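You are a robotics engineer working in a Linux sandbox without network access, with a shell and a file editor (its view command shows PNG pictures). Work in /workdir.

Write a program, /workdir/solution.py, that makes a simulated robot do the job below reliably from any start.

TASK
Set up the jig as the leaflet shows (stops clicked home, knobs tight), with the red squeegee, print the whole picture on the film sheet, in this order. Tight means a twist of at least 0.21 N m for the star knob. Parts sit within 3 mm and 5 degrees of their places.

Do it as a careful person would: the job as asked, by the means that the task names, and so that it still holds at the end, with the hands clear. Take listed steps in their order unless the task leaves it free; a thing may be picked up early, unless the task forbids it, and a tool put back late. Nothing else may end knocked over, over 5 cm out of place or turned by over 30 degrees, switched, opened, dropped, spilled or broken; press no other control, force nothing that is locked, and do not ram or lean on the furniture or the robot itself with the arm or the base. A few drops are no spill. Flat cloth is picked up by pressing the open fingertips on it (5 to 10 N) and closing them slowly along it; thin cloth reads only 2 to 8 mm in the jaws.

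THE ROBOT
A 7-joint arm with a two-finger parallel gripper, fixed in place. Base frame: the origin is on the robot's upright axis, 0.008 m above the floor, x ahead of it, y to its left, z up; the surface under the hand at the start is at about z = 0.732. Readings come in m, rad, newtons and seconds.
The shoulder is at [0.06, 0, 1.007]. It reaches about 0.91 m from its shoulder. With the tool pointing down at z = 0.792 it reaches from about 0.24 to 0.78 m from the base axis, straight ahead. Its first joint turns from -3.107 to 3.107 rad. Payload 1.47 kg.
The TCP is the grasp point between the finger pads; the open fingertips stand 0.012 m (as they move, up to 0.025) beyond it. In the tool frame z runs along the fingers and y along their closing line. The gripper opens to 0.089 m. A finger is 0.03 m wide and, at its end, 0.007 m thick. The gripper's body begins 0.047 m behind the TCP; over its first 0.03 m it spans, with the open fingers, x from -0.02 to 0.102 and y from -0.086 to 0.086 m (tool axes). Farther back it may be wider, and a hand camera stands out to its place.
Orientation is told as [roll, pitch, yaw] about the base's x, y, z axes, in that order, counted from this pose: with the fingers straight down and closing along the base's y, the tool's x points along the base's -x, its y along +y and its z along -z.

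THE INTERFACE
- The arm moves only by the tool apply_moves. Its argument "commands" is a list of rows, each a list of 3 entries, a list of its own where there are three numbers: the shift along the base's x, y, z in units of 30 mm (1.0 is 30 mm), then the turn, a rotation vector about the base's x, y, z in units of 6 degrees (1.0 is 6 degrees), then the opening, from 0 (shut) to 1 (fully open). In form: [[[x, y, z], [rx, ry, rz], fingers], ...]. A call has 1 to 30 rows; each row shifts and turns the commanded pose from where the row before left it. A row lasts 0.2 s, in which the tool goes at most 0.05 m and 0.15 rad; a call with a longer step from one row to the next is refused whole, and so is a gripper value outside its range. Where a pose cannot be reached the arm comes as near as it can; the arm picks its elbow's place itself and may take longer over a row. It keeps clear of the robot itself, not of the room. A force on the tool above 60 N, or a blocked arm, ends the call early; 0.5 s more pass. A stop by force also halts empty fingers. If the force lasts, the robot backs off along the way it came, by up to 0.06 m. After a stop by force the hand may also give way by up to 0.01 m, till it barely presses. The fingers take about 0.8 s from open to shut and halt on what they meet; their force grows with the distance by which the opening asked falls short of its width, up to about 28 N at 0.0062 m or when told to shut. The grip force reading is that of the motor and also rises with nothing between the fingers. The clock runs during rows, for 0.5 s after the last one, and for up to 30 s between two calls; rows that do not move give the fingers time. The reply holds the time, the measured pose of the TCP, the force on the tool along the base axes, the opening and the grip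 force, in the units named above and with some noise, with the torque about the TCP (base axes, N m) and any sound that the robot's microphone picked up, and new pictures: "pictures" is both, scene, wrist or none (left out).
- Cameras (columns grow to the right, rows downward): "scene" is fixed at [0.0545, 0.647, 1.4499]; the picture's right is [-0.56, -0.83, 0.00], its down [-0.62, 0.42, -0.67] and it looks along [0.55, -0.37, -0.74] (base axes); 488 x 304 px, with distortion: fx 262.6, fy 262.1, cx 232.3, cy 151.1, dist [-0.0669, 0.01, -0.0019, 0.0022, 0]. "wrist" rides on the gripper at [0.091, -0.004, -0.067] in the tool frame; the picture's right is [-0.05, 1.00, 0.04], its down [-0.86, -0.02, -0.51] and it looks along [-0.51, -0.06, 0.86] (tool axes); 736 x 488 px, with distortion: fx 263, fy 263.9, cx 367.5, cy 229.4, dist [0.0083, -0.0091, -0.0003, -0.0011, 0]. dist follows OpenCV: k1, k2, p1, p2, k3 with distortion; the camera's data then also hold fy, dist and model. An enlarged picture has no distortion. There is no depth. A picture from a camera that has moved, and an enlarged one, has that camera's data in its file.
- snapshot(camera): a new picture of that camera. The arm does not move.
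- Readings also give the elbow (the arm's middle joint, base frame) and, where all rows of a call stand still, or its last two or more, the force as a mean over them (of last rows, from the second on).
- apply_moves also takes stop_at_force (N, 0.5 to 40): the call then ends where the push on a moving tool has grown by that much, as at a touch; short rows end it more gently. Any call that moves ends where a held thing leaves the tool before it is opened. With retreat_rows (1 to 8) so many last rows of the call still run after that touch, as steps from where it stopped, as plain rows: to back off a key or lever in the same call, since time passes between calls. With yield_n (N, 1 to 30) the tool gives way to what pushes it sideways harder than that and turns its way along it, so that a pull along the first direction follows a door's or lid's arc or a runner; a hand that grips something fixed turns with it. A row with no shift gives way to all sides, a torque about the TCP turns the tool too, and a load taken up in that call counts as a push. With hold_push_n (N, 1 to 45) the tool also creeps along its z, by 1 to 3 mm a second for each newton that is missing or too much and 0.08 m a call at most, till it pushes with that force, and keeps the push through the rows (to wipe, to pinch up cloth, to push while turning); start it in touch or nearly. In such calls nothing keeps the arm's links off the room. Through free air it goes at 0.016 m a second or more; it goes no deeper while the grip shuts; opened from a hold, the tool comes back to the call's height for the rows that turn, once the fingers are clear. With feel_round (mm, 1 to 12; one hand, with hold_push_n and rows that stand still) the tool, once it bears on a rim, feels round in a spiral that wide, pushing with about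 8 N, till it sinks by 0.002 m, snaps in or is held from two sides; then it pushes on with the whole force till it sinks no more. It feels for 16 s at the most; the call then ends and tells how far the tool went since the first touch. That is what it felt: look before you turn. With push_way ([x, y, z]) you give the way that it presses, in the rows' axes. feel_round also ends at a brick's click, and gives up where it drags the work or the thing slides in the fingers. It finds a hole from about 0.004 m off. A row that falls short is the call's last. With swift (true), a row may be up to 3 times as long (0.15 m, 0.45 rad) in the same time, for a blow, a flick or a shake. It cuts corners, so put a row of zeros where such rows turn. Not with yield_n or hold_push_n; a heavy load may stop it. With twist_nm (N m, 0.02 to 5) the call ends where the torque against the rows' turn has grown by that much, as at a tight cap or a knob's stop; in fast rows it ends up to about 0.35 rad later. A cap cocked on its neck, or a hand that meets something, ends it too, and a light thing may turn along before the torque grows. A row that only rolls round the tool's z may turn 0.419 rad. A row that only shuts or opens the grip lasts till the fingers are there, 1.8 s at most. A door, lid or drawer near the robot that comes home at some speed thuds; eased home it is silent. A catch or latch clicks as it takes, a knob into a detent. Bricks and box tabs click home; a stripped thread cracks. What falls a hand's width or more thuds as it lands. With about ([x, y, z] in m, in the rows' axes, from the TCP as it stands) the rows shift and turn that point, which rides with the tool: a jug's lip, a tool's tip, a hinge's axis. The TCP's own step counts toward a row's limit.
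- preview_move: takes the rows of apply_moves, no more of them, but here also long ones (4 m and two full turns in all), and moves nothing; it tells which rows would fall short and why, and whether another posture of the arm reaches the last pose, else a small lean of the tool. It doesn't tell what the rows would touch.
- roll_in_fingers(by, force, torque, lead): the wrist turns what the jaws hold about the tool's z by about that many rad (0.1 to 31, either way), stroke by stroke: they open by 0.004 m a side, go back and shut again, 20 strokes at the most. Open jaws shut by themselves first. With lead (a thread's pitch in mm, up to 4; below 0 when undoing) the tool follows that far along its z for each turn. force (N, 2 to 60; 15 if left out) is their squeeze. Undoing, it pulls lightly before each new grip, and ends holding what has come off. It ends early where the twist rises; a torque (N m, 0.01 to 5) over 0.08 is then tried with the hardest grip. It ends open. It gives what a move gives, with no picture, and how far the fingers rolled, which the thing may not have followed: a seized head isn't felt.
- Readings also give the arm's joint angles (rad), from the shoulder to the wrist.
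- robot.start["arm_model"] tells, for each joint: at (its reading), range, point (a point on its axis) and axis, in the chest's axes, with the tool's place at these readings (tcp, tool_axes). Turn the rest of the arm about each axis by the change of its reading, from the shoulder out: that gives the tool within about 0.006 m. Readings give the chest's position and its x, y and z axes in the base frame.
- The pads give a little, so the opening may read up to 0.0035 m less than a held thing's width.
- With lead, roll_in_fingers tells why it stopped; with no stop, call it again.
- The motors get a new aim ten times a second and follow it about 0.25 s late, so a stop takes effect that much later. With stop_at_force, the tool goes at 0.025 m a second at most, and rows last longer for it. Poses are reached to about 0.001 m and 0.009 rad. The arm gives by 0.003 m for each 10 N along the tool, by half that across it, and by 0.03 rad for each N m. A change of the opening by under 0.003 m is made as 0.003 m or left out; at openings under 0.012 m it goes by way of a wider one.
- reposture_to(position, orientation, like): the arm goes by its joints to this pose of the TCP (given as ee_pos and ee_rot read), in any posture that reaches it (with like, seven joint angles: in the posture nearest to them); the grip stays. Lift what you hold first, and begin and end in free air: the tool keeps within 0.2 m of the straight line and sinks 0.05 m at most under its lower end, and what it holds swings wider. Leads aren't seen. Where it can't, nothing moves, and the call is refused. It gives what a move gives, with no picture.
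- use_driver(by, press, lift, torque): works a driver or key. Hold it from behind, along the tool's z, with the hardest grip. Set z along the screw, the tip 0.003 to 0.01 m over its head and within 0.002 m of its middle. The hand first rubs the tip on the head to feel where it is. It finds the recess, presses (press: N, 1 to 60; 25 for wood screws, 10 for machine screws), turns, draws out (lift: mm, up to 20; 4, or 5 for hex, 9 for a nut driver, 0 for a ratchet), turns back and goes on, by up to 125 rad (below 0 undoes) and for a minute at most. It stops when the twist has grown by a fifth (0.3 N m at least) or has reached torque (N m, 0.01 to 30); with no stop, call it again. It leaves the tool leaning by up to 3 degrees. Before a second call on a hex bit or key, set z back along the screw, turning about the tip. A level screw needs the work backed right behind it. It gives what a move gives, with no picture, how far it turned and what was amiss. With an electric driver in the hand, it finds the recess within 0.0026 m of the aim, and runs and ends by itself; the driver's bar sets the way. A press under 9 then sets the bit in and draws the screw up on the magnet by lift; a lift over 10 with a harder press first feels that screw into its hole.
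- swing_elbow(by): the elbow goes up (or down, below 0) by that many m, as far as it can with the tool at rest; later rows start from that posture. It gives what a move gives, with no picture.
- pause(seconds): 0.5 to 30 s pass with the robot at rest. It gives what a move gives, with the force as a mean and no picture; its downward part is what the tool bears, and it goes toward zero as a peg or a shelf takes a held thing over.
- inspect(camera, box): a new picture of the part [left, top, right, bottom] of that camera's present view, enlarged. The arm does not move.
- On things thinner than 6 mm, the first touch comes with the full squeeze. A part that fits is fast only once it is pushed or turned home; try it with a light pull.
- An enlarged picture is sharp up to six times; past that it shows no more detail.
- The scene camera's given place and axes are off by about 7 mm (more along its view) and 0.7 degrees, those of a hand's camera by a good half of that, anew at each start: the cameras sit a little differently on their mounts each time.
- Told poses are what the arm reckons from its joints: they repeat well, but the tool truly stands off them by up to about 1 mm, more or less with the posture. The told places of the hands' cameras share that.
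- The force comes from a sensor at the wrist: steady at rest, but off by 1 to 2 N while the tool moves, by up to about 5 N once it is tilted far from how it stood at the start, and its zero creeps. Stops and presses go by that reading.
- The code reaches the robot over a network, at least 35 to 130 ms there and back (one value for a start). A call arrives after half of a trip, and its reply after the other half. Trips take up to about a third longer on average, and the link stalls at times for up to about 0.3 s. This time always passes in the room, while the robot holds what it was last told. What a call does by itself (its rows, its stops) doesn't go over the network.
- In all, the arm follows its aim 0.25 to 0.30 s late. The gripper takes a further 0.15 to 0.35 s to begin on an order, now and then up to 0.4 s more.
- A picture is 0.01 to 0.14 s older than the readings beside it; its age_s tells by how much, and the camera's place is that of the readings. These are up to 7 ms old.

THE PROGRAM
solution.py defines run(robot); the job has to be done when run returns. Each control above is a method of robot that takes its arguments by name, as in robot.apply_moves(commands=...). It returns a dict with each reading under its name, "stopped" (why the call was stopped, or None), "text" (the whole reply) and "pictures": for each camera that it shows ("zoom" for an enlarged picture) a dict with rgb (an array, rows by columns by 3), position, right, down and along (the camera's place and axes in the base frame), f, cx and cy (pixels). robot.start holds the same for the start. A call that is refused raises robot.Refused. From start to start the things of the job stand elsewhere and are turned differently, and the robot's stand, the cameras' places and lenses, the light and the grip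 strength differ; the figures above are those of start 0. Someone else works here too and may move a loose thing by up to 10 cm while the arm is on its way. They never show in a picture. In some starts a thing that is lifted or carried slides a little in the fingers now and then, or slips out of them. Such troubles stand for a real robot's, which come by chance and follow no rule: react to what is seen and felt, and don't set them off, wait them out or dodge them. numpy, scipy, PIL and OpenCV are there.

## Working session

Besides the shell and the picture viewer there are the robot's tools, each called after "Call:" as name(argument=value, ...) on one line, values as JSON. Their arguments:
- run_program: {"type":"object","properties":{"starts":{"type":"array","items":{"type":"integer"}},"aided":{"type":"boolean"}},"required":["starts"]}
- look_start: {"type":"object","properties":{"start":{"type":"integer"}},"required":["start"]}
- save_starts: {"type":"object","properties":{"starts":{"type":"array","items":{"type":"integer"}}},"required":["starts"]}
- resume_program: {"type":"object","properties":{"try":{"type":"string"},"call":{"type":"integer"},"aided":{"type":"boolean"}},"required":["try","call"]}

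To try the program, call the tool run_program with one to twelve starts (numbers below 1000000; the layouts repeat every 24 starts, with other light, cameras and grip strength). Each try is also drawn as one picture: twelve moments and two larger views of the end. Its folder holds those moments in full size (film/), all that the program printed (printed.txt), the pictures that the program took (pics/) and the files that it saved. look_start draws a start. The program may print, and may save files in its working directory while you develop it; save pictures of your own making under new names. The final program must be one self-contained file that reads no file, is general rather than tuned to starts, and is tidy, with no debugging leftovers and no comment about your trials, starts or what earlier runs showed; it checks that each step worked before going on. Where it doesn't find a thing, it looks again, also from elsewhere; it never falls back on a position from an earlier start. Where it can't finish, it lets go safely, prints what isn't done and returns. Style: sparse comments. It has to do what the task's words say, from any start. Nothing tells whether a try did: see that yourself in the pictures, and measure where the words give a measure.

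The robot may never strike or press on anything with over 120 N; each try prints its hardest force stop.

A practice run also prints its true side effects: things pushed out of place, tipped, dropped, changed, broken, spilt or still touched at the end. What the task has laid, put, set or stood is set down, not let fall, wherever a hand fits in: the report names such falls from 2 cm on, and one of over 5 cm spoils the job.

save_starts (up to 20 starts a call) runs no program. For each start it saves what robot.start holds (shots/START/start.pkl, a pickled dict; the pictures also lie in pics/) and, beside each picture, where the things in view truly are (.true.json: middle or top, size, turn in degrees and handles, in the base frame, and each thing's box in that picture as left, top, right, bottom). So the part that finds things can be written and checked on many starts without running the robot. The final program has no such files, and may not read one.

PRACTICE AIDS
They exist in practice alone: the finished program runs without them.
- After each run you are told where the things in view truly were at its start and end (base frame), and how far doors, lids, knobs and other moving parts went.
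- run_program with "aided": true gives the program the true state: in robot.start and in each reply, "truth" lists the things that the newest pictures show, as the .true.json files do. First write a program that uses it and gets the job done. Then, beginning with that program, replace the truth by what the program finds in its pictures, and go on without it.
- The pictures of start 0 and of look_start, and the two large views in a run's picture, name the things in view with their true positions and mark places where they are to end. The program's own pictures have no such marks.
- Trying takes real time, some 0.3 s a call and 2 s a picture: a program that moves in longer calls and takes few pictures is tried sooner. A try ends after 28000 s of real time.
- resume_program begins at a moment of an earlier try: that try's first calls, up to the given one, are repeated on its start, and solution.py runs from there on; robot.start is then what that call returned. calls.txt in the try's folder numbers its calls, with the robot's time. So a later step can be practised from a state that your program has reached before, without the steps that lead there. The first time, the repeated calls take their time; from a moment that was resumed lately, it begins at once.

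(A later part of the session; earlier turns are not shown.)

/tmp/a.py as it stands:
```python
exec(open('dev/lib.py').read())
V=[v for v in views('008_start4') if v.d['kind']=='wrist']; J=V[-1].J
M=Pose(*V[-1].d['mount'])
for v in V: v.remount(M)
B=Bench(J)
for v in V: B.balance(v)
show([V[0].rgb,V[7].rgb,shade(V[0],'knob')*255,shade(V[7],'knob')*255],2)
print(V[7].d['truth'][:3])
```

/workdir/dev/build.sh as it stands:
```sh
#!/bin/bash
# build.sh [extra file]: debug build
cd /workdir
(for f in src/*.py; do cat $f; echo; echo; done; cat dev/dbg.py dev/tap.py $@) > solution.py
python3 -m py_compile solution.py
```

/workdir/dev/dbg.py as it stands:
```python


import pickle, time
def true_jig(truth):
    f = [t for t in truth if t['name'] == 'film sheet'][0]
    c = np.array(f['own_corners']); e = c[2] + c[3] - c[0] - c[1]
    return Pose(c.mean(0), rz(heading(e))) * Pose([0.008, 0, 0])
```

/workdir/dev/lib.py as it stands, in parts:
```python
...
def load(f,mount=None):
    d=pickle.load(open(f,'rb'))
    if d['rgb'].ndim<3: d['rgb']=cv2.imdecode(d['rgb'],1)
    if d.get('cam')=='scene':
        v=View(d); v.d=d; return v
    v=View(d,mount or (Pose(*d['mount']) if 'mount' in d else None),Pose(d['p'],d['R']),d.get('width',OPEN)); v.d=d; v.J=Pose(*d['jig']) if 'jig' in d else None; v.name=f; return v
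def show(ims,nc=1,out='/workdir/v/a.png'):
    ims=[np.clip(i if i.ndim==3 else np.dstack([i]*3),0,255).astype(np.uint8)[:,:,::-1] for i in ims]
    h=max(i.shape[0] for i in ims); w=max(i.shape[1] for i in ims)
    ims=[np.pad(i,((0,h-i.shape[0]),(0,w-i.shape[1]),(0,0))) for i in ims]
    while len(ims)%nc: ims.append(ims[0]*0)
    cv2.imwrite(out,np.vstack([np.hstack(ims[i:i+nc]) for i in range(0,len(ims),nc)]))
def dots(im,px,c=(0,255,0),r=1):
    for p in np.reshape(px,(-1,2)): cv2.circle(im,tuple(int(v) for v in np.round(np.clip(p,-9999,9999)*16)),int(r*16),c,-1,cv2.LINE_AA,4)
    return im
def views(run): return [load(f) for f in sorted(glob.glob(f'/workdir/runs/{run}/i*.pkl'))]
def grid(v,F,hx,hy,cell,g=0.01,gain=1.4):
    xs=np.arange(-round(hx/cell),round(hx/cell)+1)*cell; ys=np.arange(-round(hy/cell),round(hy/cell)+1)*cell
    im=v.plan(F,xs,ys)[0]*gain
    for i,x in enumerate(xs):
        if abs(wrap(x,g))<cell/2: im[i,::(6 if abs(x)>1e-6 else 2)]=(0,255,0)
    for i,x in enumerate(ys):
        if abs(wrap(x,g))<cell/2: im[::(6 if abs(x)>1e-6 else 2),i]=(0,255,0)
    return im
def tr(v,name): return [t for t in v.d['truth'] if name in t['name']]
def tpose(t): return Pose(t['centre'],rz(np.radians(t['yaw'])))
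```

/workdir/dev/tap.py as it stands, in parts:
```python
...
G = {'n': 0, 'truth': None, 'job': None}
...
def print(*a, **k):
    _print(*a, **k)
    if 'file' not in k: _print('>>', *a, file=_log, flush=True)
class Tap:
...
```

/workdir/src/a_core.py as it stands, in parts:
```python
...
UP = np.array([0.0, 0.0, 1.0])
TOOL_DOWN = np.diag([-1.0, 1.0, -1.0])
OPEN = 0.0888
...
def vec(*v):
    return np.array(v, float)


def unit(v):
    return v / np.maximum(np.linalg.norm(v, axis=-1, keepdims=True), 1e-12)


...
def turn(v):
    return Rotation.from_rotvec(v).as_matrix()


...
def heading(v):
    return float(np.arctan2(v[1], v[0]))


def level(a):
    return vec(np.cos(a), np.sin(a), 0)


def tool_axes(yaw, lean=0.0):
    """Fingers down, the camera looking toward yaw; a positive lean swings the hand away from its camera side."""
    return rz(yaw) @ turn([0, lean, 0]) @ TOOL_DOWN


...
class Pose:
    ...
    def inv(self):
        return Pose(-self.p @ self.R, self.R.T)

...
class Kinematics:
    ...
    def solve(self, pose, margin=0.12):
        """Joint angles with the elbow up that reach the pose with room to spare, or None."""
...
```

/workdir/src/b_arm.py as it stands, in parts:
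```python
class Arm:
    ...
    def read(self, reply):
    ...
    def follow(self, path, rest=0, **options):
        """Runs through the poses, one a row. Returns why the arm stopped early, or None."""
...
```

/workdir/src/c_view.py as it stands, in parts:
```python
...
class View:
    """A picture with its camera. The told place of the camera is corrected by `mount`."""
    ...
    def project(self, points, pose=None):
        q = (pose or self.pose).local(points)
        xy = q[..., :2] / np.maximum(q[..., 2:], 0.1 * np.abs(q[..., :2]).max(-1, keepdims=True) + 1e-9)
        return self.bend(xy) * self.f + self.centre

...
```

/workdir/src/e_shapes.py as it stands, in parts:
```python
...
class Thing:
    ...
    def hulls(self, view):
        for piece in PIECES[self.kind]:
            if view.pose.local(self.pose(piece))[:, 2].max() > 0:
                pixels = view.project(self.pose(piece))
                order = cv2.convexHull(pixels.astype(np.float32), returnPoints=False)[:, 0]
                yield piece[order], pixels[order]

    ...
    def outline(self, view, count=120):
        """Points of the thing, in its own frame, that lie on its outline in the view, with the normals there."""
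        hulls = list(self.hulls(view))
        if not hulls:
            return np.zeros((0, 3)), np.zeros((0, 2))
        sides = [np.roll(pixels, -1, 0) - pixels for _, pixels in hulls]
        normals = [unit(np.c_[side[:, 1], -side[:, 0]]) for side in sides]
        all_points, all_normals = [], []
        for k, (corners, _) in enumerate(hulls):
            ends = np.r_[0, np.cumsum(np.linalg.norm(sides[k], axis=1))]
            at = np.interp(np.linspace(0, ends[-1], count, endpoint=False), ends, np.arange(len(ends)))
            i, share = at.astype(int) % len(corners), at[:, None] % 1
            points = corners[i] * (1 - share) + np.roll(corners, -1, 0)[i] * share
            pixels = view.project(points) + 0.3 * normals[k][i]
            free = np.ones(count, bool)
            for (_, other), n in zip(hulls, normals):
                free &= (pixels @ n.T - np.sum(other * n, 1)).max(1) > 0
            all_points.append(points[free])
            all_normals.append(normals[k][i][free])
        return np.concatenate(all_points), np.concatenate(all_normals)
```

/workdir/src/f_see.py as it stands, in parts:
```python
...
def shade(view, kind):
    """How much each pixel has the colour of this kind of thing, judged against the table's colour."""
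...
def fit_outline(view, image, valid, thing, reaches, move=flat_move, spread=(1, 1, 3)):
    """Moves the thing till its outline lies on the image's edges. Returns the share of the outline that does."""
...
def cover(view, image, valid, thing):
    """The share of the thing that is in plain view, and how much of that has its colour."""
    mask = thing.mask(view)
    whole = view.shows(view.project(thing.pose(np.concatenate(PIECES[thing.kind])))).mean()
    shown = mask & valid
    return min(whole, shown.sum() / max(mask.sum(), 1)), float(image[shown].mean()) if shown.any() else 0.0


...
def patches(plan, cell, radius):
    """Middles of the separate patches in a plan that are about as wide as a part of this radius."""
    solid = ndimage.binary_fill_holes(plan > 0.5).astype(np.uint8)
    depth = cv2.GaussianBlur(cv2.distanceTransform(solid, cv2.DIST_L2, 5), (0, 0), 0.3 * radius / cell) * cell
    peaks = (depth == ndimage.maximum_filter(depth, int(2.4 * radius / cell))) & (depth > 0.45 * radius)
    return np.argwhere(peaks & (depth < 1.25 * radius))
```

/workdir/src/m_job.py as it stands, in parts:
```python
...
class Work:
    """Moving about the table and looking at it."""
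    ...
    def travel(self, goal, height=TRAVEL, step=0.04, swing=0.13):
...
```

View /workdir/v/a.png

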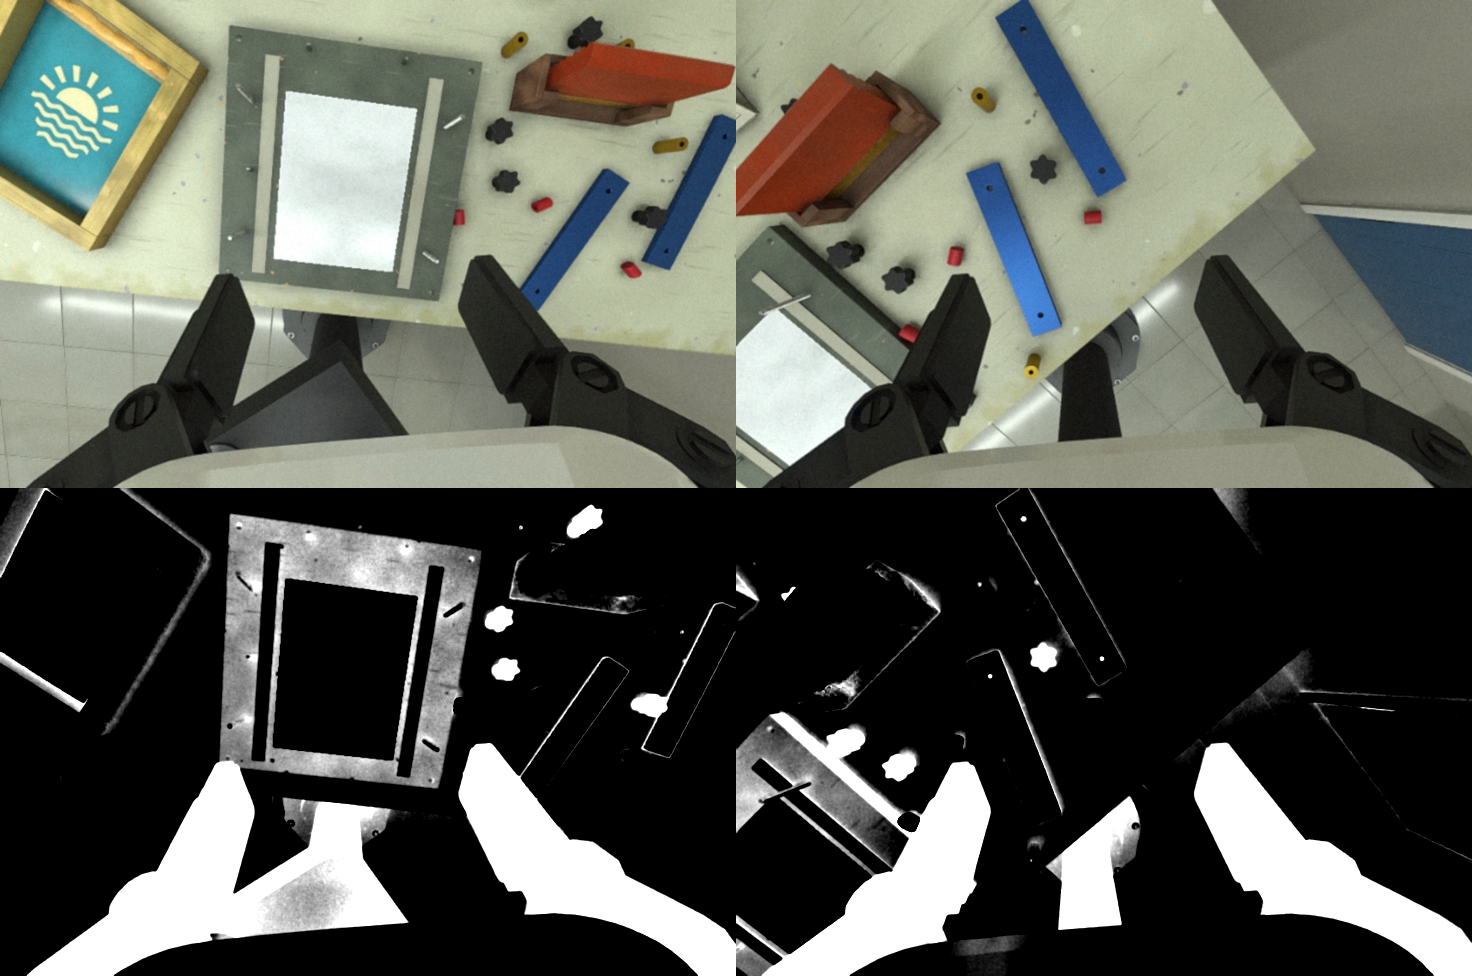

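```bash
cd /workdir && cat >> /tmp/a.py <<'E'
v=V[7]; im=shade(v,'knob'); valid=v.clear>0
plan,xs,ys=B.plan(v,im*valid,0.0156,0.0015)
P=patches(plan,0.0015,0.0165); print(len(P))
out=[]
for t in tr(v,'knob'):
    print(t)
    th=Thing('knob',tpose(t)); t0=time.time()
    pts,n=th.outline(v); print(len(pts),time.time()-t0)
    e=fit_outline(v,im,valid,th,(0.005,0.002,0.001)); print(e,cover(v,im,valid,th),time.time()-t0)
    pts,n=th.outline(v)
    c=v.project(th.pose.p).astype(int); 
    big=cv2.resize(v.rgb,None,fx=8,fy=8,interpolation=cv2.INTER_CUBIC)
    dots(big,(v.project(th.pose(pts))+.5)*8-.5)
    out.append(big[max(0,c[1]-25)*8:(c[1]+25)*8,max(0,c[0]-25)*8:(c[0]+25)*8])
show(out,4)
E
python3 /tmp/a.py
```

```text
[{'name': 'teal printing screen', 'centre': [0.072, 0.71, 0.746], 'size': [0.23, 0.29, 0.025], 'yaw': -69.0, 'tilt': 0, 'foot_top_z': [0.733, 0.758]}, {'name': 'brass spacer', 'centre': [0.403, 0.147, 0.747], 'size': [0.018, 0.018, 0.027], 'yaw': 42.0, 'tilt': 0, 'foot_top_z': [0.733, 0.76]}, {'name': 'brass spacer', 'centre': [0.592, 0.461, 0.747], 'size': [0.018, 0.018, 0.027], 'yaw': -28.0, 'tilt': 0, 'foot_top_z': [0.733, 0.76]}]
43
{'name': 'star knob', 'centre': [0.672, 0.423, 0.746], 'size': [0.033, 0.029, 0.026], 'yaw': -54.0, 'tilt': 0, 'foot_top_z': [0.733, 0.759]}
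960 0.002941608428955078
0.071875 (np.float64(1.0), 0.06053552404046059) 0.03347277641296387
{'name': 'star knob', 'centre': [0.652, 0.16, 0.746], 'size': [0.033, 0.029, 0.026], 'yaw': 128.0, 'tilt': 0, 'foot_top_z': [0.733, 0.759]}
960 0.002695322036743164
0.38645833333333335 (np.float64(1.0), 0.9070573449134827) 0.04155707359313965
{'name': 'star knob', 'centre': [0.524, 0.38, 0.746], 'size': [0.033, 0.029, 0.026], 'yaw': -56.0, 'tilt': 0, 'foot_top_z': [0.733, 0.759]}
960 0.0025398731231689453
0.19375 (np.float64(1.0), 0.9268206357955933) 0.036651611328125
{'name': 'star knob', 'centre': [0.501, 0.318, 0.746], 'size': [0.033, 0.029, 0.026], 'yaw': -162.0, 'tilt': 0, 'foot_top_z': [0.733, 0.759]}
960 0.0026879310607910156
0.2520833333333333 (np.float64(1.0), 0.9032210111618042) 0.037705183029174805
```

View /workdir/v/a.png

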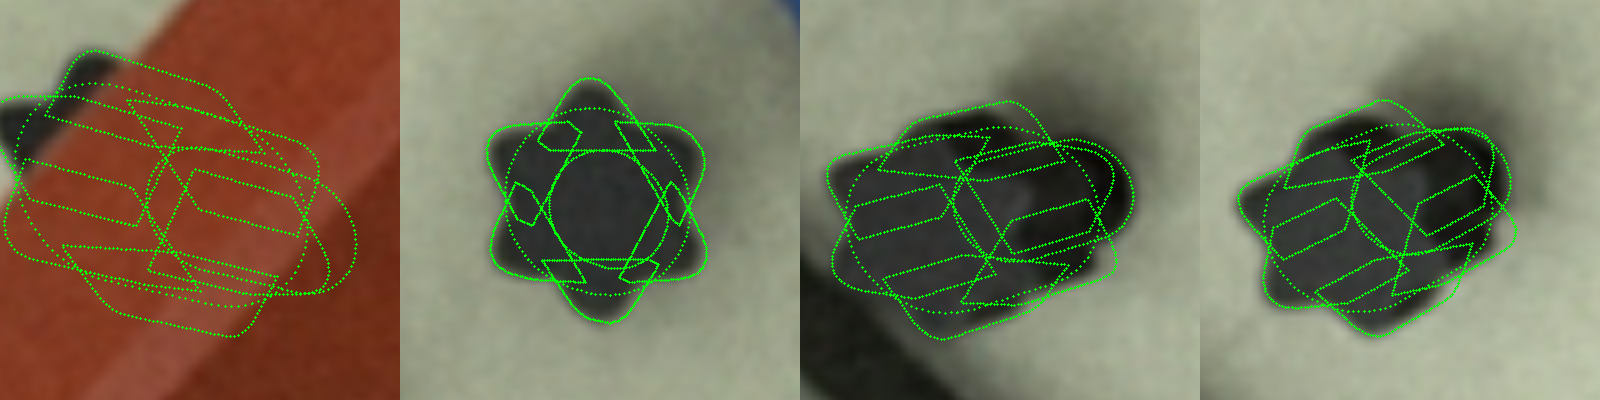

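```bash
cd /workdir && cat >> /tmp/a.py <<'E'
H=list(th.hulls(v))
for c,p in H[:3]:
    s=np.roll(p,-1,0)-p; n=unit(np.c_[s[:,1],-s[:,0]])
    print(len(p),np.sum((p-p.mean(0))*n,1).round(1))
E
python3 /tmp/a.py | tail -8
```

```text
{'name': 'star knob', 'centre': [0.501, 0.318, 0.746], 'size': [0.033, 0.029, 0.026], 'yaw': -162.0, 'tilt': 0, 'foot_top_z': [0.733, 0.759]}
960 0.002562999725341797
0.2520833333333333 (np.float64(1.0), 0.9032210111618042) 0.036504268646240234
42 [ 9.7  9.3  8.8  8.2  7.6  6.8  6.6  6.8  7.3  7.7  8.1  8.4  8.7  9.   9.3  9.6  9.8 10.  10.1 10.1 10.   9.8  9.5  9.1  8.5  7.8  7.1  6.5  6.6  7.1  7.5  7.9  8.3  8.7  9.
  9.3  9.5  9.7  9.9 10.  10.   9.9]
42 [14.  13.6 13.1 12.4 11.6 10.7 10.5 10.8 11.2 11.6 11.9 12.3 12.6 12.9 13.3 13.6 13.9 14.1 14.3 14.4 14.4 14.3 14.  13.5 12.8 12.1 11.2 10.4 10.4 10.9 11.3 11.8 12.1 12.5 12.9
 13.2 13.5 13.8 14.  14.1 14.2 14.2]
13 [6.2 6.1 5.2 3.8 2.6 3.1 4.2 5.  5.6 5.9 6.  6.1 5.8]
```

```bash
cd /workdir && python3 - <<'E'
import re
s=open('src/e_shapes.py').read()
s=s.replace("pixels = view.project(points) + 0.3 * normals[k][i]","pixels = view.project(self.pose(points)) + 0.3 * normals[k][i]")
open('src/e_shapes.py','w').write(s)
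s=open('src/f_see.py').read()
s=s.replace("""    return np.argwhere(peaks & (depth < 1.25 * radius))""","""    inner, outer = (cv2.GaussianBlur(plan.astype(np.float32), (0, 0), k * radius / cell) for k in (0.4, 1.5))
    return np.argwhere(peaks & (depth < 1.25 * radius) & (inner - outer > 0.25))""")
open('src/f_see.py','w').write(s)
E
(python3 dev/t_see.py 008_start{1,2,4} > /tmp/o1 & python3 dev/t_see.py 008_start{5,7,8,10} > /tmp/o2; wait; cat /tmp/o1 /tmp/o2)
```

```text
008_start1 1.4 14.2s {'stop': 3, 'spacer': 4, 'knob': 4, 'bar': 2, 'screen': 0, 'squeegee': 1, 'holder': 1, 'leaflet': 0, 'jig': 1}
    sque [ 0 2 -1] 2 q0.66; bar [0 1 0] 0 q0.98; stopL [-1 -1 -1] -3 q0.98; stopL [ 1 1 -1] 0 q1.00; spac [0 1 0] q1.00; spac [-1 0 0] q0.97; spac [0 1 0] q0.97; knob [ 3 -4 -1] 1 q0.82; knob [ 0 1 -1] 0 q0.81; stopL [-1 1 -1] 27 q0.97; spac [0 0 0] q1.00; knob [-3 -3 -1] 0 q0.88; knob [ 3 -3 -1] 0 q0.86; bar [-1 0 0] 0 q0.94; 
008_start2 1.3 24.0s {'stop': 3, 'spacer': 4, 'knob': 3, 'bar': 2, 'screen': 0, 'squeegee': 1, 'holder': 1, 'leaflet': 0, 'jig': 1}
    sque [-1 1 -1] 2 q0.73; bar [ 0 1 -1] 0 q0.99; stopL [-1 0 -1] -1 q1.00; stopL [ 0 0 -1] -13 q1.00; stopL [ 0 1 -1] -2 q1.00; spac [-1 0 -1] q1.00; spac [-1 0 -1] q1.00; spac [-1 0 -1] q1.00; knob [ 0 1 -1] 0 q1.00; knob [-1 0 -1] 0 q0.91; bar [ 0 0 -1] 0 q0.98; spac [ 1 1 -1] q1.00; knob [-1 0 -1] 0 q0.86; 
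008_start4 1.3 27.4s {'stop': 3, 'spacer': 5, 'knob': 4, 'bar': 2, 'screen': 0, 'squeegee': 1, 'holder': 1, 'leaflet': 0, 'jig': 1}
    sque [-1 1 -1] 2 q0.68; stopL [-1 -3 -1] 0 q1.00; stopL [-3 0 -1] -3 q0.97; stopL [-1 -1 -1] 19 q1.00; spac [ 0 -1 -2] q1.00; FALSE spacer [0.1545 0.3334 0.0135] q0.69; spac [ 0 0 -2] q1.00; knob [ 0 0 -1] 0 q0.81; knob [-1 0 -1] 0 q0.91; knob [ 0 0 -1] -2 q0.90; knob [-1 0 -1] 0 q0.89; bar [-2 1 -2] 0 q0.99; spac [-2 1 -2] q1.00; bar [-1 0 -2] 0 q0.92; spac [-2 -1 -2] q1.00; 
008_start5 1.5 27.7s {'stop': 3, 'spacer': 4, 'knob': 4, 'bar': 2, 'screen': 0, 'squeegee': 1, 'holder': 1, 'leaflet': 0, 'jig': 1}
    sque [ 1 4 -1] 2 q0.72; bar [-2 0 -1] 0 q0.99; bar [-1 -1 -1] 0 q0.97; stopL [ 0 -2 -1] -7 q1.00; spac [ 0 -3 -1] q0.96; spac [-1 -1 -1] q1.00; spac [ 0 -1 -1] q1.00; knob [ 1 -1 -1] 2 q0.70; knob [ 1 -1 -1] -1 q0.94; knob [ 0 -1 -1] 0 q0.92; stopL [-1 0 -1] 0 q1.00; spac [ 0 -2 -1] q1.00; knob [ 0 -1 -1] 1 q0.91; stopL [-2 0 -1] 1 q1.00; 
008_start7 1.3 24.7s {'stop': 2, 'spacer': 4, 'knob': 4, 'bar': 2, 'screen': 0, 'squeegee': 1, 'holder': 1, 'leaflet': 0, 'jig': 1}
    sque [ 1 1 -1] 2 q0.71; bar [ 0 -1 -1] 0 q0.98; stopL [ 0 -1 -1] -3 q0.93; spac [ 1 -1 -1] q0.90; spac [-1 0 -1] q0.86; spac [-1 -1 -1] q0.88; spac [ 1 -1 -1] q0.91; knob [ 0 0 -1] 0 q1.00; knob [ 0 0 -1] 0 q0.84; knob [ 0 0 -1] 0 q0.87; stopL [-1 0 -1] -1 q0.93; knob [ 0 0 -1] 0 q0.83; bar [ 0 0 -1] 0 q0.97; 
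008_start8 1.3 19.6s {'stop': 3, 'spacer': 4, 'knob': 4, 'bar': 2, 'screen': 0, 'squeegee': 1, 'holder': 1, 'leaflet': 0, 'jig': 1}
    sque [2 2 0] 3 q0.72; bar [0 0 0] 0 q1.00; stopL [ 1 -1 0] 1 q1.00; spac [ 1 -2 0] q1.00; spac [ 1 -1 0] q1.00; spac [ 2 -2 0] q1.00; spac [ 1 -1 0] q1.00; knob [1 0 0] 1 q0.93; knob [1 0 0] 0 q0.94; knob [1 0 0] 2 q0.92; bar [ 0 -1 0] 0 q1.00; stopL [ 1 -2 0] -1 q1.00; knob [0 0 0] 0 q0.94; stopL [0 1 0] -17 q0.75; 
008_start10 1.3 18.9s {'stop': 3, 'spacer': 4, 'knob': 4, 'bar': 2, 'screen': 0, 'squeegee': 1, 'holder': 1, 'leaflet': 0, 'jig': 1}
    sque [ 0 -2 -1] -2 q0.68; stopL [ 0 -1 -1] 2 q1.00; stopL [-1 0 -1] -3 q0.84; stopL [ 0 -1 -1] 23 q1.00; spac [ 1 0 -1] q1.00; knob [ 1 0 -1] 0 q0.93; knob [-1 0 -1] -1 q1.00; knob [ 0 0 -1] 0 q0.98; knob [ 0 -1 -1] 1 q0.91; bar [ 0 0 -1] 0 q1.00; bar [ 0 -1 -1] 0 q1.00; spac [-1 -2 -1] q1.00; spac [-1 -2 -1] q0.95; spac [-1 -2 -1] q0.99; 
```

```bash
cd /workdir && ls runs; cut -c1-260 runs/008_start6/log.txt | head -12; grep -v PIC runs/008_start4/log.txt | cut -c1-260 | head -40; python3 -c "
import pickle
s=pickle.load(open('shots/0/start.pkl','rb'));print(s['arm_model']['range'])
import json
for t in json.load(open('shots/0/pics/000_scene.true.json')): print(t)
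" | cut -c1-220
```

```text
002_start1
004_start0
005_start0
007_start0
007_start3
007_start9
008_start1
008_start10
008_start2
008_start4
008_start5
008_start6
008_start7
008_start8
1 4s find_jig/look_down/travel  command=30 p [ 404.4  -19.2 1014.5] r [-0.14, -0.079, 1.138] F [-0.2 -0.1 -0.3] T [ 0.02 -0.02  0.  ] w88.9 g0.1 q [ 2.3 -2.  -0.4  2.3 -1.4  2.7 -3.1] out of reach, approached as far as the arm can: row 12 (row 12: joint 2, 7 a
2 5s find_jig/look_down/travel  command=2 p [ 404.4  -19.2 1014.5] r [-0.139, -0.075, 1.138] F [ 0.  -0.1  0.3] T [0.01 0.   0.01] w88.9 g0.1 q [ 2.3 -2.  -0.4  2.3 -1.4  2.7 -3.1] mean force: [-0.05, -0.05, 0.06]
1 6s find_jig/look_down/travel  command=23 p [ 285.4  388.4 1021.8] r [0.0, 0.452, -2.084] F [0.3 0.2 0.7] T [-0.06  0.06  0.01] w88.7 g0.0 q [ 1.  -0.4 -0.   2.4  0.   0.6 -0. ] mean force: [0.38, 0.18, 0.63]
3 11s find_jig/calibrate/travel  command=18 p [289.1 495.7 913.7] r [0.0, 0.0, 2.796] F [0.2 0.  0.6] T [0.01 0.03 0.  ] w88.7 g0.0 q [ 1.   0.3  0.1  1.8 -0.   1.   1.5] mean force: [0.19, 0.17, 0.26]
5 14s find_jig/calibrate/travel  command=12 p [375.7 473.8 913.4] r [0.002, 0.002, 1.696] F [0.  0.  0.2] T [-0.01  0.    0.  ] w88.7 g0.1 q [ 1.   0.4 -0.   1.7  0.   1.1  2.4] mean force: [0.12, 0.07, 0.21]
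7 20s find_jig/calibrate/travel  command=24 p [334.2 470.1 934.8] r [0.004, -0.197, -2.188] F [ 0.3 -0.1  0.3] T [ 0.03  0.03 -0.01] w88.7 g0.1 q [ 0.8  0.5  0.3  1.5 -0.1  1.4  0.2] mean force: [0.13, 0.08, 0.33]
9 26s find_jig/calibrate/travel  command=25 p [324.3 505.2 914.6] r [0.0, -0.003, 0.41] F [0.2 0.1 0.3] T [-0.01  0.03  0.  ] w88.7 g0.1 q [ 0.5  0.5  0.7  1.7 -0.3  1.1 -2.2] mean force: [0.19, 0.05, 0.39]
11 29s find_jig/calibrate/travel  command=12 p [365.7 430.8 914.7] r [0.004, 0.0, -0.691] F [0.1 0.  0. ] T [0.   0.02 0.  ] w88.7 g0.1 q [ 0.4  0.3  0.6  1.9 -0.2  1.  -1.4] mean force: [0.02, -0.14, 0.18]
jig 0.9854160709179296 [0.3158 0.4403 0.7495] 0.8690024010378243 [-0.0024  0.0015  0.869 ] [0.0036 0.0035 0.004 ] [-0.0009  0.0068 -0.0061]
13 35s look_down/travel  command=21 p [-104.7 -209.2  219.3] r [-0.002, 0.454, -2.56] F [ 0.2 -0.2  0. ] T [0.04 0.03 0.01] w88.7 g0.2 q [ 0.2 -0.5  0.3  2.6  0.3  0.5 -0.2] mean force: [0.14, -0.06, 0.13]
15 38s look_down/travel  command=9 p [ -78.  -423.9  219.2] r [0.0, 0.445, -2.937] F [ 0.3 -0.3  0. ] T [0.04 0.03 0.  ] w88.7 g0.0 q [-0.1 -0.   0.3  2.2  0.   0.5 -0. ] mean force: [0.82, -0.3, 0.13]
17 40s look_down/travel  command=10 p [ 176.7 -384.6  220.1] r [-0.002, 0.45, -2.679] F [ 0.1 -0.6  0. ] T [0.07 0.01 0.03] w88.7 g0.1 q [ 0.2  0.7  0.3  1.3 -0.3  0.8  0.1] mean force: [0.68, 0.32, 0.29]
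19 43s look_down/travel  command=10 p [ 204.4 -138.8  219.3] r [0.005, 0.447, -2.337] F [ 0.3 -0.4  0.2] T [0.05 0.06 0.02] w88.7 g0.1 q [ 0.5  0.6  0.4  1.5 -0.3  0.7  0.2] mean force: [0.28, 0.17, 0.26]
21 47s look_down/travel  command=17 p [ 17.1 339.  219.3] r [0.0, 0.45, -1.578] F [ 0.  -0.4  0.1] T [0.03 0.01 0.02] w88.7 g0.0 q [ 1.   0.5  0.7  1.7 -0.4  0.7  0.3] mean force: [-0.08, 0.0, 0.25]
23 53s travel  command=24 p [ 59.5  50.  302.9] r [0.001, -0.55, 0.571] F [ 0.4 -0.2  0. ] T [0.03 0.06 0.01] w88.7 g0.1 q [ 0.4  0.   0.9  1.9 -0.5  0.8 -2.2] mean force: [0.48, -0.04, -0.12]
26 60s travel  command=30 p [ 79.9 107.3 155.5] r [-0.019, 0.139, -2.712] F [ 0.   0.  -0.2] T [-0.01  0.01  0.  ] w88.7 g0.1 q [ 0.8  0.5  0.5  1.6 -0.4  1.   1. ]
27 63s travel  command=12 p [ 84.9 127.6 102.6] r [-0.001, 0.004, 2.44] F [-0.1 -0.1  0.1] T [ 0.01 -0.01  0.01] w88.7 g0.0 q [ 1.   0.7  0.3  1.5 -0.2  1.   2. ]
29 69s travel  command=28 p [ -84.9 -126.7  102.9] r [0.002, -0.004, -0.705] F [0.1 0.1 0.2] T [-0.01  0.02  0.  ] w88.7 g0.0 q [ 0.   0.   0.8  2.4 -0.   0.7 -1.6]
[[-3.05433, 3.05433], [-2.02458, 2.05949], [-3.05433, 3.05433], [-0.05236, 3.15905], [-3.05433, 3.05433], [-1.65806, 3.10669], [-3.05433, 3.05433]]
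time_s
things
```

View /workdir/start0/pics/000_scene.png

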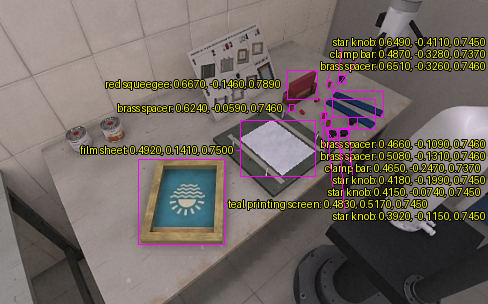

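```bash
cd /workdir && ls v runs/004_start0 runs/005_start0 runs/007_start0 | head -120; cat > dev/x_hand.py <<'E'
def run(robot):
    w=G['job']=Work(Tap(robot)); r=w.robot; arm=w.arm
    S=View(r.start['pictures']['scene'])
    P=vec(0.42,0.36,1.0)
    look=unit(P+0.07*UP-S.pose.p)
    def shot():
        c=S.project(arm.pose([0.02,0,-0.08]))
        b=[int(c[0]-112),int(c[1]-70),int(c[0]+112),int(c[1]+70)]
        r.inspect(camera='scene',box=b)
    yaw=heading(look); tilt=np.arcsin(-look[2])
    for roll in (0,np.pi/2,np.pi*0.97,-np.pi/2):
        R=turn(np.cross(UP,level(yaw))*tilt)@tool_axes(yaw+np.pi+roll)
        goal=Pose(P,R)
        q=w.kin.solve(goal,0.02)
        print(roll,q)
        if q is None: continue
        r.reposture_to(position=P.tolist(),orientation=Rotation.from_matrix(R@TOOL_DOWN).as_euler('xyz').tolist(),like=q.tolist())
        arm.read(r.pause(seconds=0.5)); arm.aim=arm.pose
        for o in (OPEN,0.02):
            arm.opening=o; arm.follow([arm.aim]); shot()
    w.travel(Pose([0.5,-0.1,0.95],tool_axes(2.0)))
    w.travel(Pose([0.5,-0.1,0.95],tool_axes(-1.0)))
    arm.read(r.swing_elbow(by=0.2))
    w.travel(Pose([0.5,-0.1,0.95],tool_axes(1.0)))
    R=arm.aim.R
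    arm.read(r.reposture_to(position=arm.aim.p.tolist(),orientation=Rotation.from_matrix(R@TOOL_DOWN).as_euler('xyz').tolist(),like=w.kin.solve(arm.aim).tolist()))
E
dev/build.sh dev/x_hand.py
```

```text
runs/004_start0:
calls.txt
film
film.png
j0.pkl
j0.png
l0.pkl
l0.png
l1.pkl
l1.png
l2.pkl
l2.png
p0.pkl
p0.png
pics
printed.txt
s0.pkl
s0.png
solution.py

runs/005_start0:
c00.pkl
c00.png
c01.pkl
c01.png
c02.pkl
c02.png
c03.pkl
c03.png
c10.pkl
c10.png
c11.pkl
c11.png
c12.pkl
c12.png
c13.pkl
c13.png
calls.txt
film
film.png
h0.pkl
h0.png
h1.pkl
h1.png
j0.pkl
j0.png
j1.pkl
j1.png
j2.pkl
j2.png
j3.pkl
j3.png
j4.pkl
j4.png
j5.pkl
j5.png
l0.pkl
l0.png
p0.pkl
p0.png
p1.pkl
p1.png
p2.pkl
p2.png
p3.pkl
p3.png
p4.pkl
p4.png
p5.pkl
p5.png
p6.pkl
p6.png
pics
printed.txt
solution.py

runs/007_start0:
c0.pkl
c0.png
c1.pkl
c1.png
c2.pkl
c2.png
c3.pkl
c3.png
c4.pkl
c4.png
c5.pkl
c5.png
c6.pkl
c6.png
cal.pkl
calls.txt
film
film.png
l0.pkl
l0.png
l1.pkl
l1.png
p0.pkl
p0.png
pics
printed.txt
s0.pkl
s0.png
solution.py

v:
a.png
all.txt
b.png
scene0.png
scene1.png
wrist0.png
wrist1.png
```

Call:
run_program(starts=[0], aided=true)

```text
start 0: the program ran to its end; ended at 51 s after 30 calls; force stops 0; side effects: none; picture: runs/009_start0/film.png
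truly, at the start (base frame, m): teal printing screen middle [0.483, 0.517, 0.745], turned 56.0 degrees; brass spacer middle [0.624, -0.059, 0.746], turned 92.0 degrees; brass spacer middle [0.466, -0.109, 0.746], turned -10.0 degrees; brass spacer middle [0.508, -0.131, 0.746], turned 160.0 degrees; brass spacer middle [0.651, -0.326, 0.746], turned 72.0 degrees; clamp bar middle [0.465, -0.247, 0.737], turned -82.0 degrees; clamp bar middle [0.487, -0.328, 0.737], turned -73.0 degrees; register stop middle [0.601, -0.192, 0.74], turned -80.0 degrees; register stop middle [0.58, -0.079, 0.74], turned 170.0 degrees; star knob middle [0.418, -0.199, 0.745], turned 90.0 degrees; star knob middle [0.415, -0.074, 0.745], turned -97.0 degrees; star knob middle [0.392, -0.115, 0.745], turned 98.0 degrees; star knob middle [0.649, -0.411, 0.745], turned -14.0 degrees; red squeegee middle [0.667, -0.146, 0.789], turned -86.0 degrees; film sheet middle [0.492, 0.141, 0.75], its own corners [[0.375, 0.218, 0.75], [0.389, 0.048, 0.75], [0.608, 0.065, 0.75], [0.595, 0.235, 0.75]], 100% lying open
truly, at the end (base frame, m): teal printing screen middle [0.483, 0.517, 0.745], turned 56.0 degrees; brass spacer middle [0.624, -0.059, 0.746], turned 92.0 degrees; brass spacer middle [0.466, -0.109, 0.746], turned -10.0 degrees; brass spacer middle [0.508, -0.131, 0.746], turned 160.0 degrees; brass spacer middle [0.651, -0.326, 0.746], turned 72.0 degrees; clamp bar middle [0.465, -0.247, 0.737], turned -82.0 degrees; clamp bar middle [0.487, -0.328, 0.737], turned -73.0 degrees; register stop middle [0.601, -0.192, 0.74], turned -80.0 degrees; register stop middle [0.58, -0.079, 0.74], turned 170.0 degrees; register stop middle [0.698, 0.045, 0.74], turned 89.0 degrees; star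 knob middle [0.418, -0.199, 0.745], turned 90.0 degrees; star knob middle [0.415, -0.074, 0.745], turned -97.0 degrees; star knob middle [0.392, -0.115, 0.745], turned 98.0 degrees; star knob middle [0.649, -0.411, 0.745], turned -14.0 degrees; red squeegee middle [0.667, -0.146, 0.789], turned -86.0 degrees; film sheet middle [0.492, 0.141, 0.75], its own corners [[0.375, 0.218, 0.75], [0.389, 0.048, 0.75], [0.608, 0.065, 0.75], [0.595, 0.235, 0.75]], 100% lying open
0 [0.505  0.2826 0.     1.676  0.6237 1.5062 1.0244]
1.5707963267948966 [ 0.5049  0.2828  0.      1.6758  0.6237  1.5062 -0.5465]
3.0473448739820994 [ 0.505   0.283   0.      1.6756  0.6237  1.5063 -2.0229]
-1.5707963267948966 [0.5051 0.2828 0.     1.6757 0.6237 1.5063 2.5953]
```

```bash
cd /workdir; tail -9 runs/009_start0/log.txt | cut -c1-300; cat > /tmp/a.py <<'E'
exec(open('dev/lib.py').read())
V=views('009_start0'); out=[]
for v in V:
    T=Pose(v.d['p'],v.d['R']); im=v.rgb.copy()*1.5
    out.append(im)
print(im.shape)
show([out[i] for i in (0,1,2,3,5,7)],2)
E
python3 /tmp/a.py
```

```text
22 shot PIC i0022
23 30s   command=1 p [419.9 359.8 999.7] r [0.686, 0.001, 0.904] F [ 0.1 -0.7  1.1] T [ 0.01 -0.07 -0.06] w19.9 g0.1 q [ 0.5  0.3 -0.   1.7  0.6  1.5  2.6] mean force: [0.0, -0.75, 1.16]
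24 shot PIC i0024
25 34s travel  command=17 p [499.7 -99.7 950.1] r [-0.003, 0.002, 2.004] F [ 0.   0.1 -0.1] T [-0.03  0.   -0.01] w19.9 g0.0 q [ 0.1 -0.  -0.3  2.1 -0.   1.   0.9] mean force: [-0.22, -0.22, -0.11]
26 41s travel  command=29 p [ 500.2 -100.1  950. ] r [-0.002, 0.004, -0.995] F [-0.2  0.2  0. ] T [-0.03 -0.03 -0.01] w19.9 g0.0 q [ 0.1 -0.  -0.4  2.1 -0.   1.  -2.4] mean force: [-0.26, 0.19, -0.06]
27 42s  swing_elbow by=0.2 p [ 500.2 -100.1  950. ] r [-0.002, 0.004, -0.995] F [-0.1  0.1 -0.1] T [-0.01 -0.02  0.  ] w19.9 g0.2 q [ 0.1 -0.  -0.4  2.1 -0.   1.  -2.4] out of reach, approached as far as the arm can: row 1
28 48s travel  command=30 p [ 499.8 -100.2  950.3] r [0.0, -0.004, 1.518] F [-0.3  0.   0. ] T [ 0.01 -0.03 -0.01] w19.9 g0.1 q [ 0.  -0.  -0.3  2.1 -0.   1.   1.4]
29 50s travel  command=6 p [ 500.4 -100.3  950.2] r [0.0, -0.003, 1.0] F [-0.1  0.  -0.1] T [ 0.   -0.02 -0.01] w19.9 g0.0 q [ 0.  -0.  -0.2  2.1 -0.   1.   1.9] mean force: [-0.24, -0.01, 0.04]
30 51s  reposture_to positio=[0.5, -0.1, 0.95] orienta=[0.0, 0.0, 1.0] like=[-0.223, -0.042, 0.0, 2.139, -0.0, 1.044, 1.919] p [ 500.4 -100.2  950.2] r [0.0, -0.003, 1.0] F [-0.2  0.1  0. ] T [-0.02 -0.02  0.  ] w19.9 g0.0 q [ 0.  -0.  -0.2  2.1 -0.   1.   1.9]
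(308, 488, 3)
```

View /workdir/v/a.png

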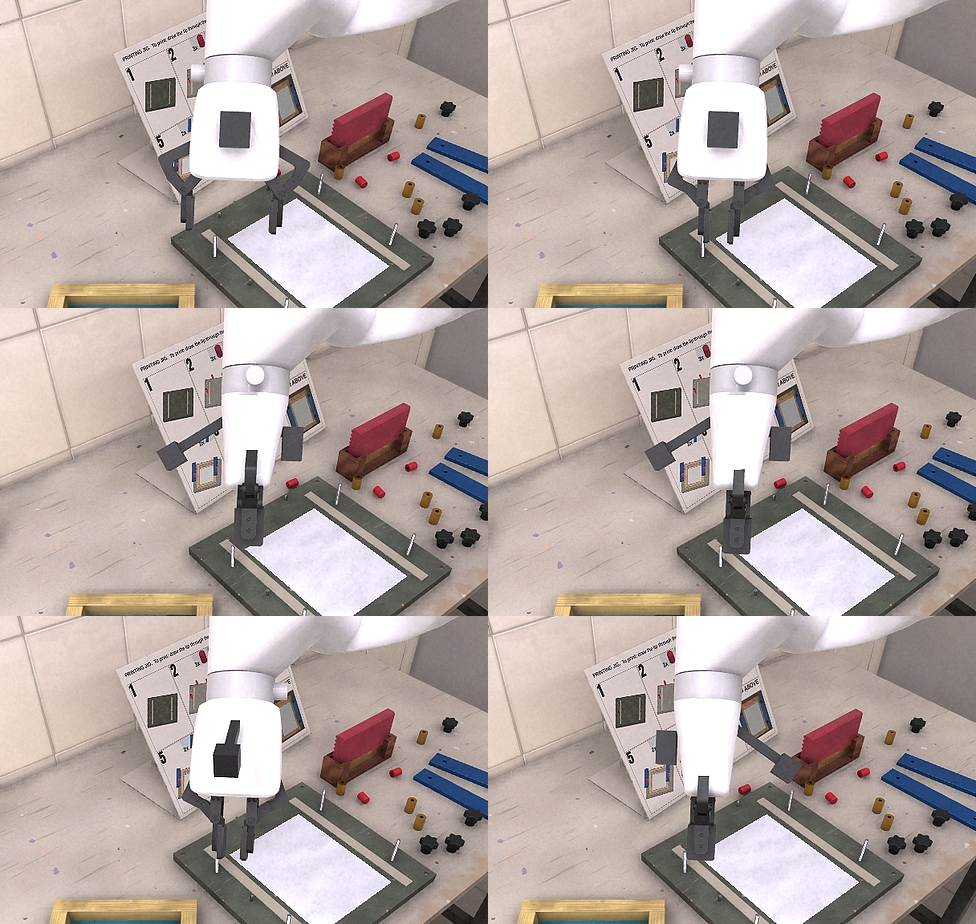

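```bash
cd /workdir && cat > /tmp/a.py <<'E'
exec(open('dev/lib.py').read())
V=views('009_start0'); out=[]
for i,ax in ((0,1),(1,1),(3,0),(5,1)):
    v=V[i]; T=Pose(v.d['p'],v.d['R'])
    e=np.eye(3); F=T*Pose([0.03*(ax==0),0,-0.1],np.c_[e[2],e[ax],np.cross(e[2],e[ax])])
    out.append(grid(v,F,0.14,0.10,0.0005,0.01,1.1))
show(out,4)
for s in list(range(24))+[1010,5003]:
    st=pickle.load(open(f'shots/{s}/start.pkl','rb'))
    T=Pose(st['ee_pos'],Rotation.from_euler("xyz", st["ee_rot"]).as_matrix() @ TOOL_DOWN); v=View(st['pictures']['wrist']); b=T.inv()*v.told
    print(s,b.p.round(3),b.R[:,2].round(2),v.f[0].round(),v.size,np.round(st['joint angles'],1))
E
python3 /tmp/a.py
```

```text
0 [ 0.091 -0.004 -0.066] [-0.51 -0.05  0.86] 263.0 [736. 488.] [-0.7 -0.3  0.1  2.1  0.   1.3  2.6]
1 [ 0.089 -0.005 -0.06 ] [-0.53  0.05  0.85] 283.0 [736. 488.] [-0.8 -0.  -0.   1.7  0.   1.4  2.4]
2 [ 0.087 -0.    -0.062] [-0.51  0.01  0.86] 244.0 [736. 488.] [-1.  -0.5 -0.   2.3 -0.   1.4  2.2]
3 [ 0.084 -0.005 -0.061] [-0.46  0.07  0.88] 307.0 [736. 488.] [ 0.7  0.   0.   1.8 -0.   1.3 -2.4]
4 [ 0.087 -0.006 -0.065] [-0.58  0.    0.82] 264.0 [736. 488.] [ 1.3  0.1  0.   1.8 -0.   1.3 -1.8]
5 [ 0.091  0.005 -0.065] [-0.58  0.    0.81] 230.0 [736. 488.] [ 1.1 -0.   0.   2.   0.   1.2 -2. ]
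6 [ 0.089 -0.002 -0.062] [-0.54  0.01  0.84] 266.0 [736. 488.] [ 1.3 -0.9 -1.   2.2 -0.7  1.5 -2.6]
7 [ 0.088 -0.002 -0.064] [-0.51  0.01  0.86] 280.0 [736. 488.] [ 1.2 -0.6 -0.6  2.1 -0.3  1.6 -2.4]
8 [ 0.091 -0.001 -0.061] [-0.46 -0.03  0.89] 241.0 [736. 488.] [-0.7 -0.3  0.4  2.   0.1  1.4  2.8]
9 [ 0.096 -0.005 -0.065] [-0.44  0.01  0.9 ] 268.0 [736. 488.] [-1.1 -0.   0.   1.8  0.   1.4  2.1]
10 [ 0.09  -0.004 -0.06 ] [-0.48 -0.03  0.88] 239.0 [736. 488.] [ 1.6 -0.6 -1.3  1.9 -0.5  1.4 -2.7]
11 [ 0.085  0.002 -0.06 ] [-0.58  0.02  0.82] 342.0 [736. 488.] [ 1.2 -0.2  0.   1.9  0.   1.4 -1.9]
12 [ 0.084 -0.007 -0.061] [-0.55 -0.    0.84] 237.0 [736. 488.] [-0.7 -0.3  0.3  2.2  0.1  1.3  2.7]
13 [ 0.093  0.004 -0.064] [-0.58 -0.    0.82] 266.0 [736. 488.] [-1.7 -0.8  0.9  2.1  0.6  1.6  2.1]
14 [ 0.092 -0.001 -0.06 ] [-0.54 -0.    0.84] 244.0 [736. 488.] [-1.3  0.   0.5  1.7 -0.   1.4  2.4]
15 [ 0.084  0.004 -0.06 ] [-0.49  0.06  0.87] 263.0 [736. 488.] [ 1.4 -0.5 -0.8  2.1 -0.4  1.4 -2.5]
16 [ 0.093  0.003 -0.064] [-0.46 -0.06  0.89] 220.0 [736. 488.] [-0.6 -0.3  0.2  1.9  0.1  1.5  2.8]
17 [ 0.09   0.003 -0.066] [-0.47  0.03  0.88] 254.0 [736. 488.] [ 0.8 -0.3  0.   2.2  0.   1.3 -2.3]
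18 [ 0.083 -0.001 -0.059] [-0.49  0.06  0.87] 239.0 [736. 488.] [ 1.5  0.   0.   1.8  0.   1.3 -1.6]
19 [ 0.085 -0.003 -0.061] [-0.5  -0.07  0.87] 208.0 [736. 488.] [ 1.1  0.1  0.   1.7 -0.   1.4 -2. ]
20 [ 0.089  0.001 -0.061] [-0.54  0.01  0.84] 264.0 [736. 488.] [-1.2 -0.   0.   1.9  0.   1.3  1.9]
21 [ 0.088 -0.003 -0.064] [-0.44  0.02  0.9 ] 259.0 [736. 488.] [-0.8 -0.2  0.4  2.   0.1  1.4  2.7]
22 [ 0.087 -0.001 -0.061] [-0.58 -0.06  0.81] 238.0 [736. 488.] [ 1.  -0.3 -0.7  2.2 -0.2  1.2 -2.7]
23 [ 0.085 -0.    -0.061] [-0.48 -0.03  0.88] 279.0 [736. 488.] [ 0.8 -0.2 -0.1  2.  -0.   1.4 -2.4]
1010 [ 0.094  0.002 -0.066] [-0.45  0.06  0.89] 301.0 [736. 488.] [ 1.4 -0.7 -0.8  2.1 -0.4  1.6 -2.4]
5003 [ 0.092 -0.004 -0.063] [-0.48  0.07  0.87] 237.0 [736. 488.] [ 1.1 -0.3  0.   2.   0.   1.4 -2. ]
```

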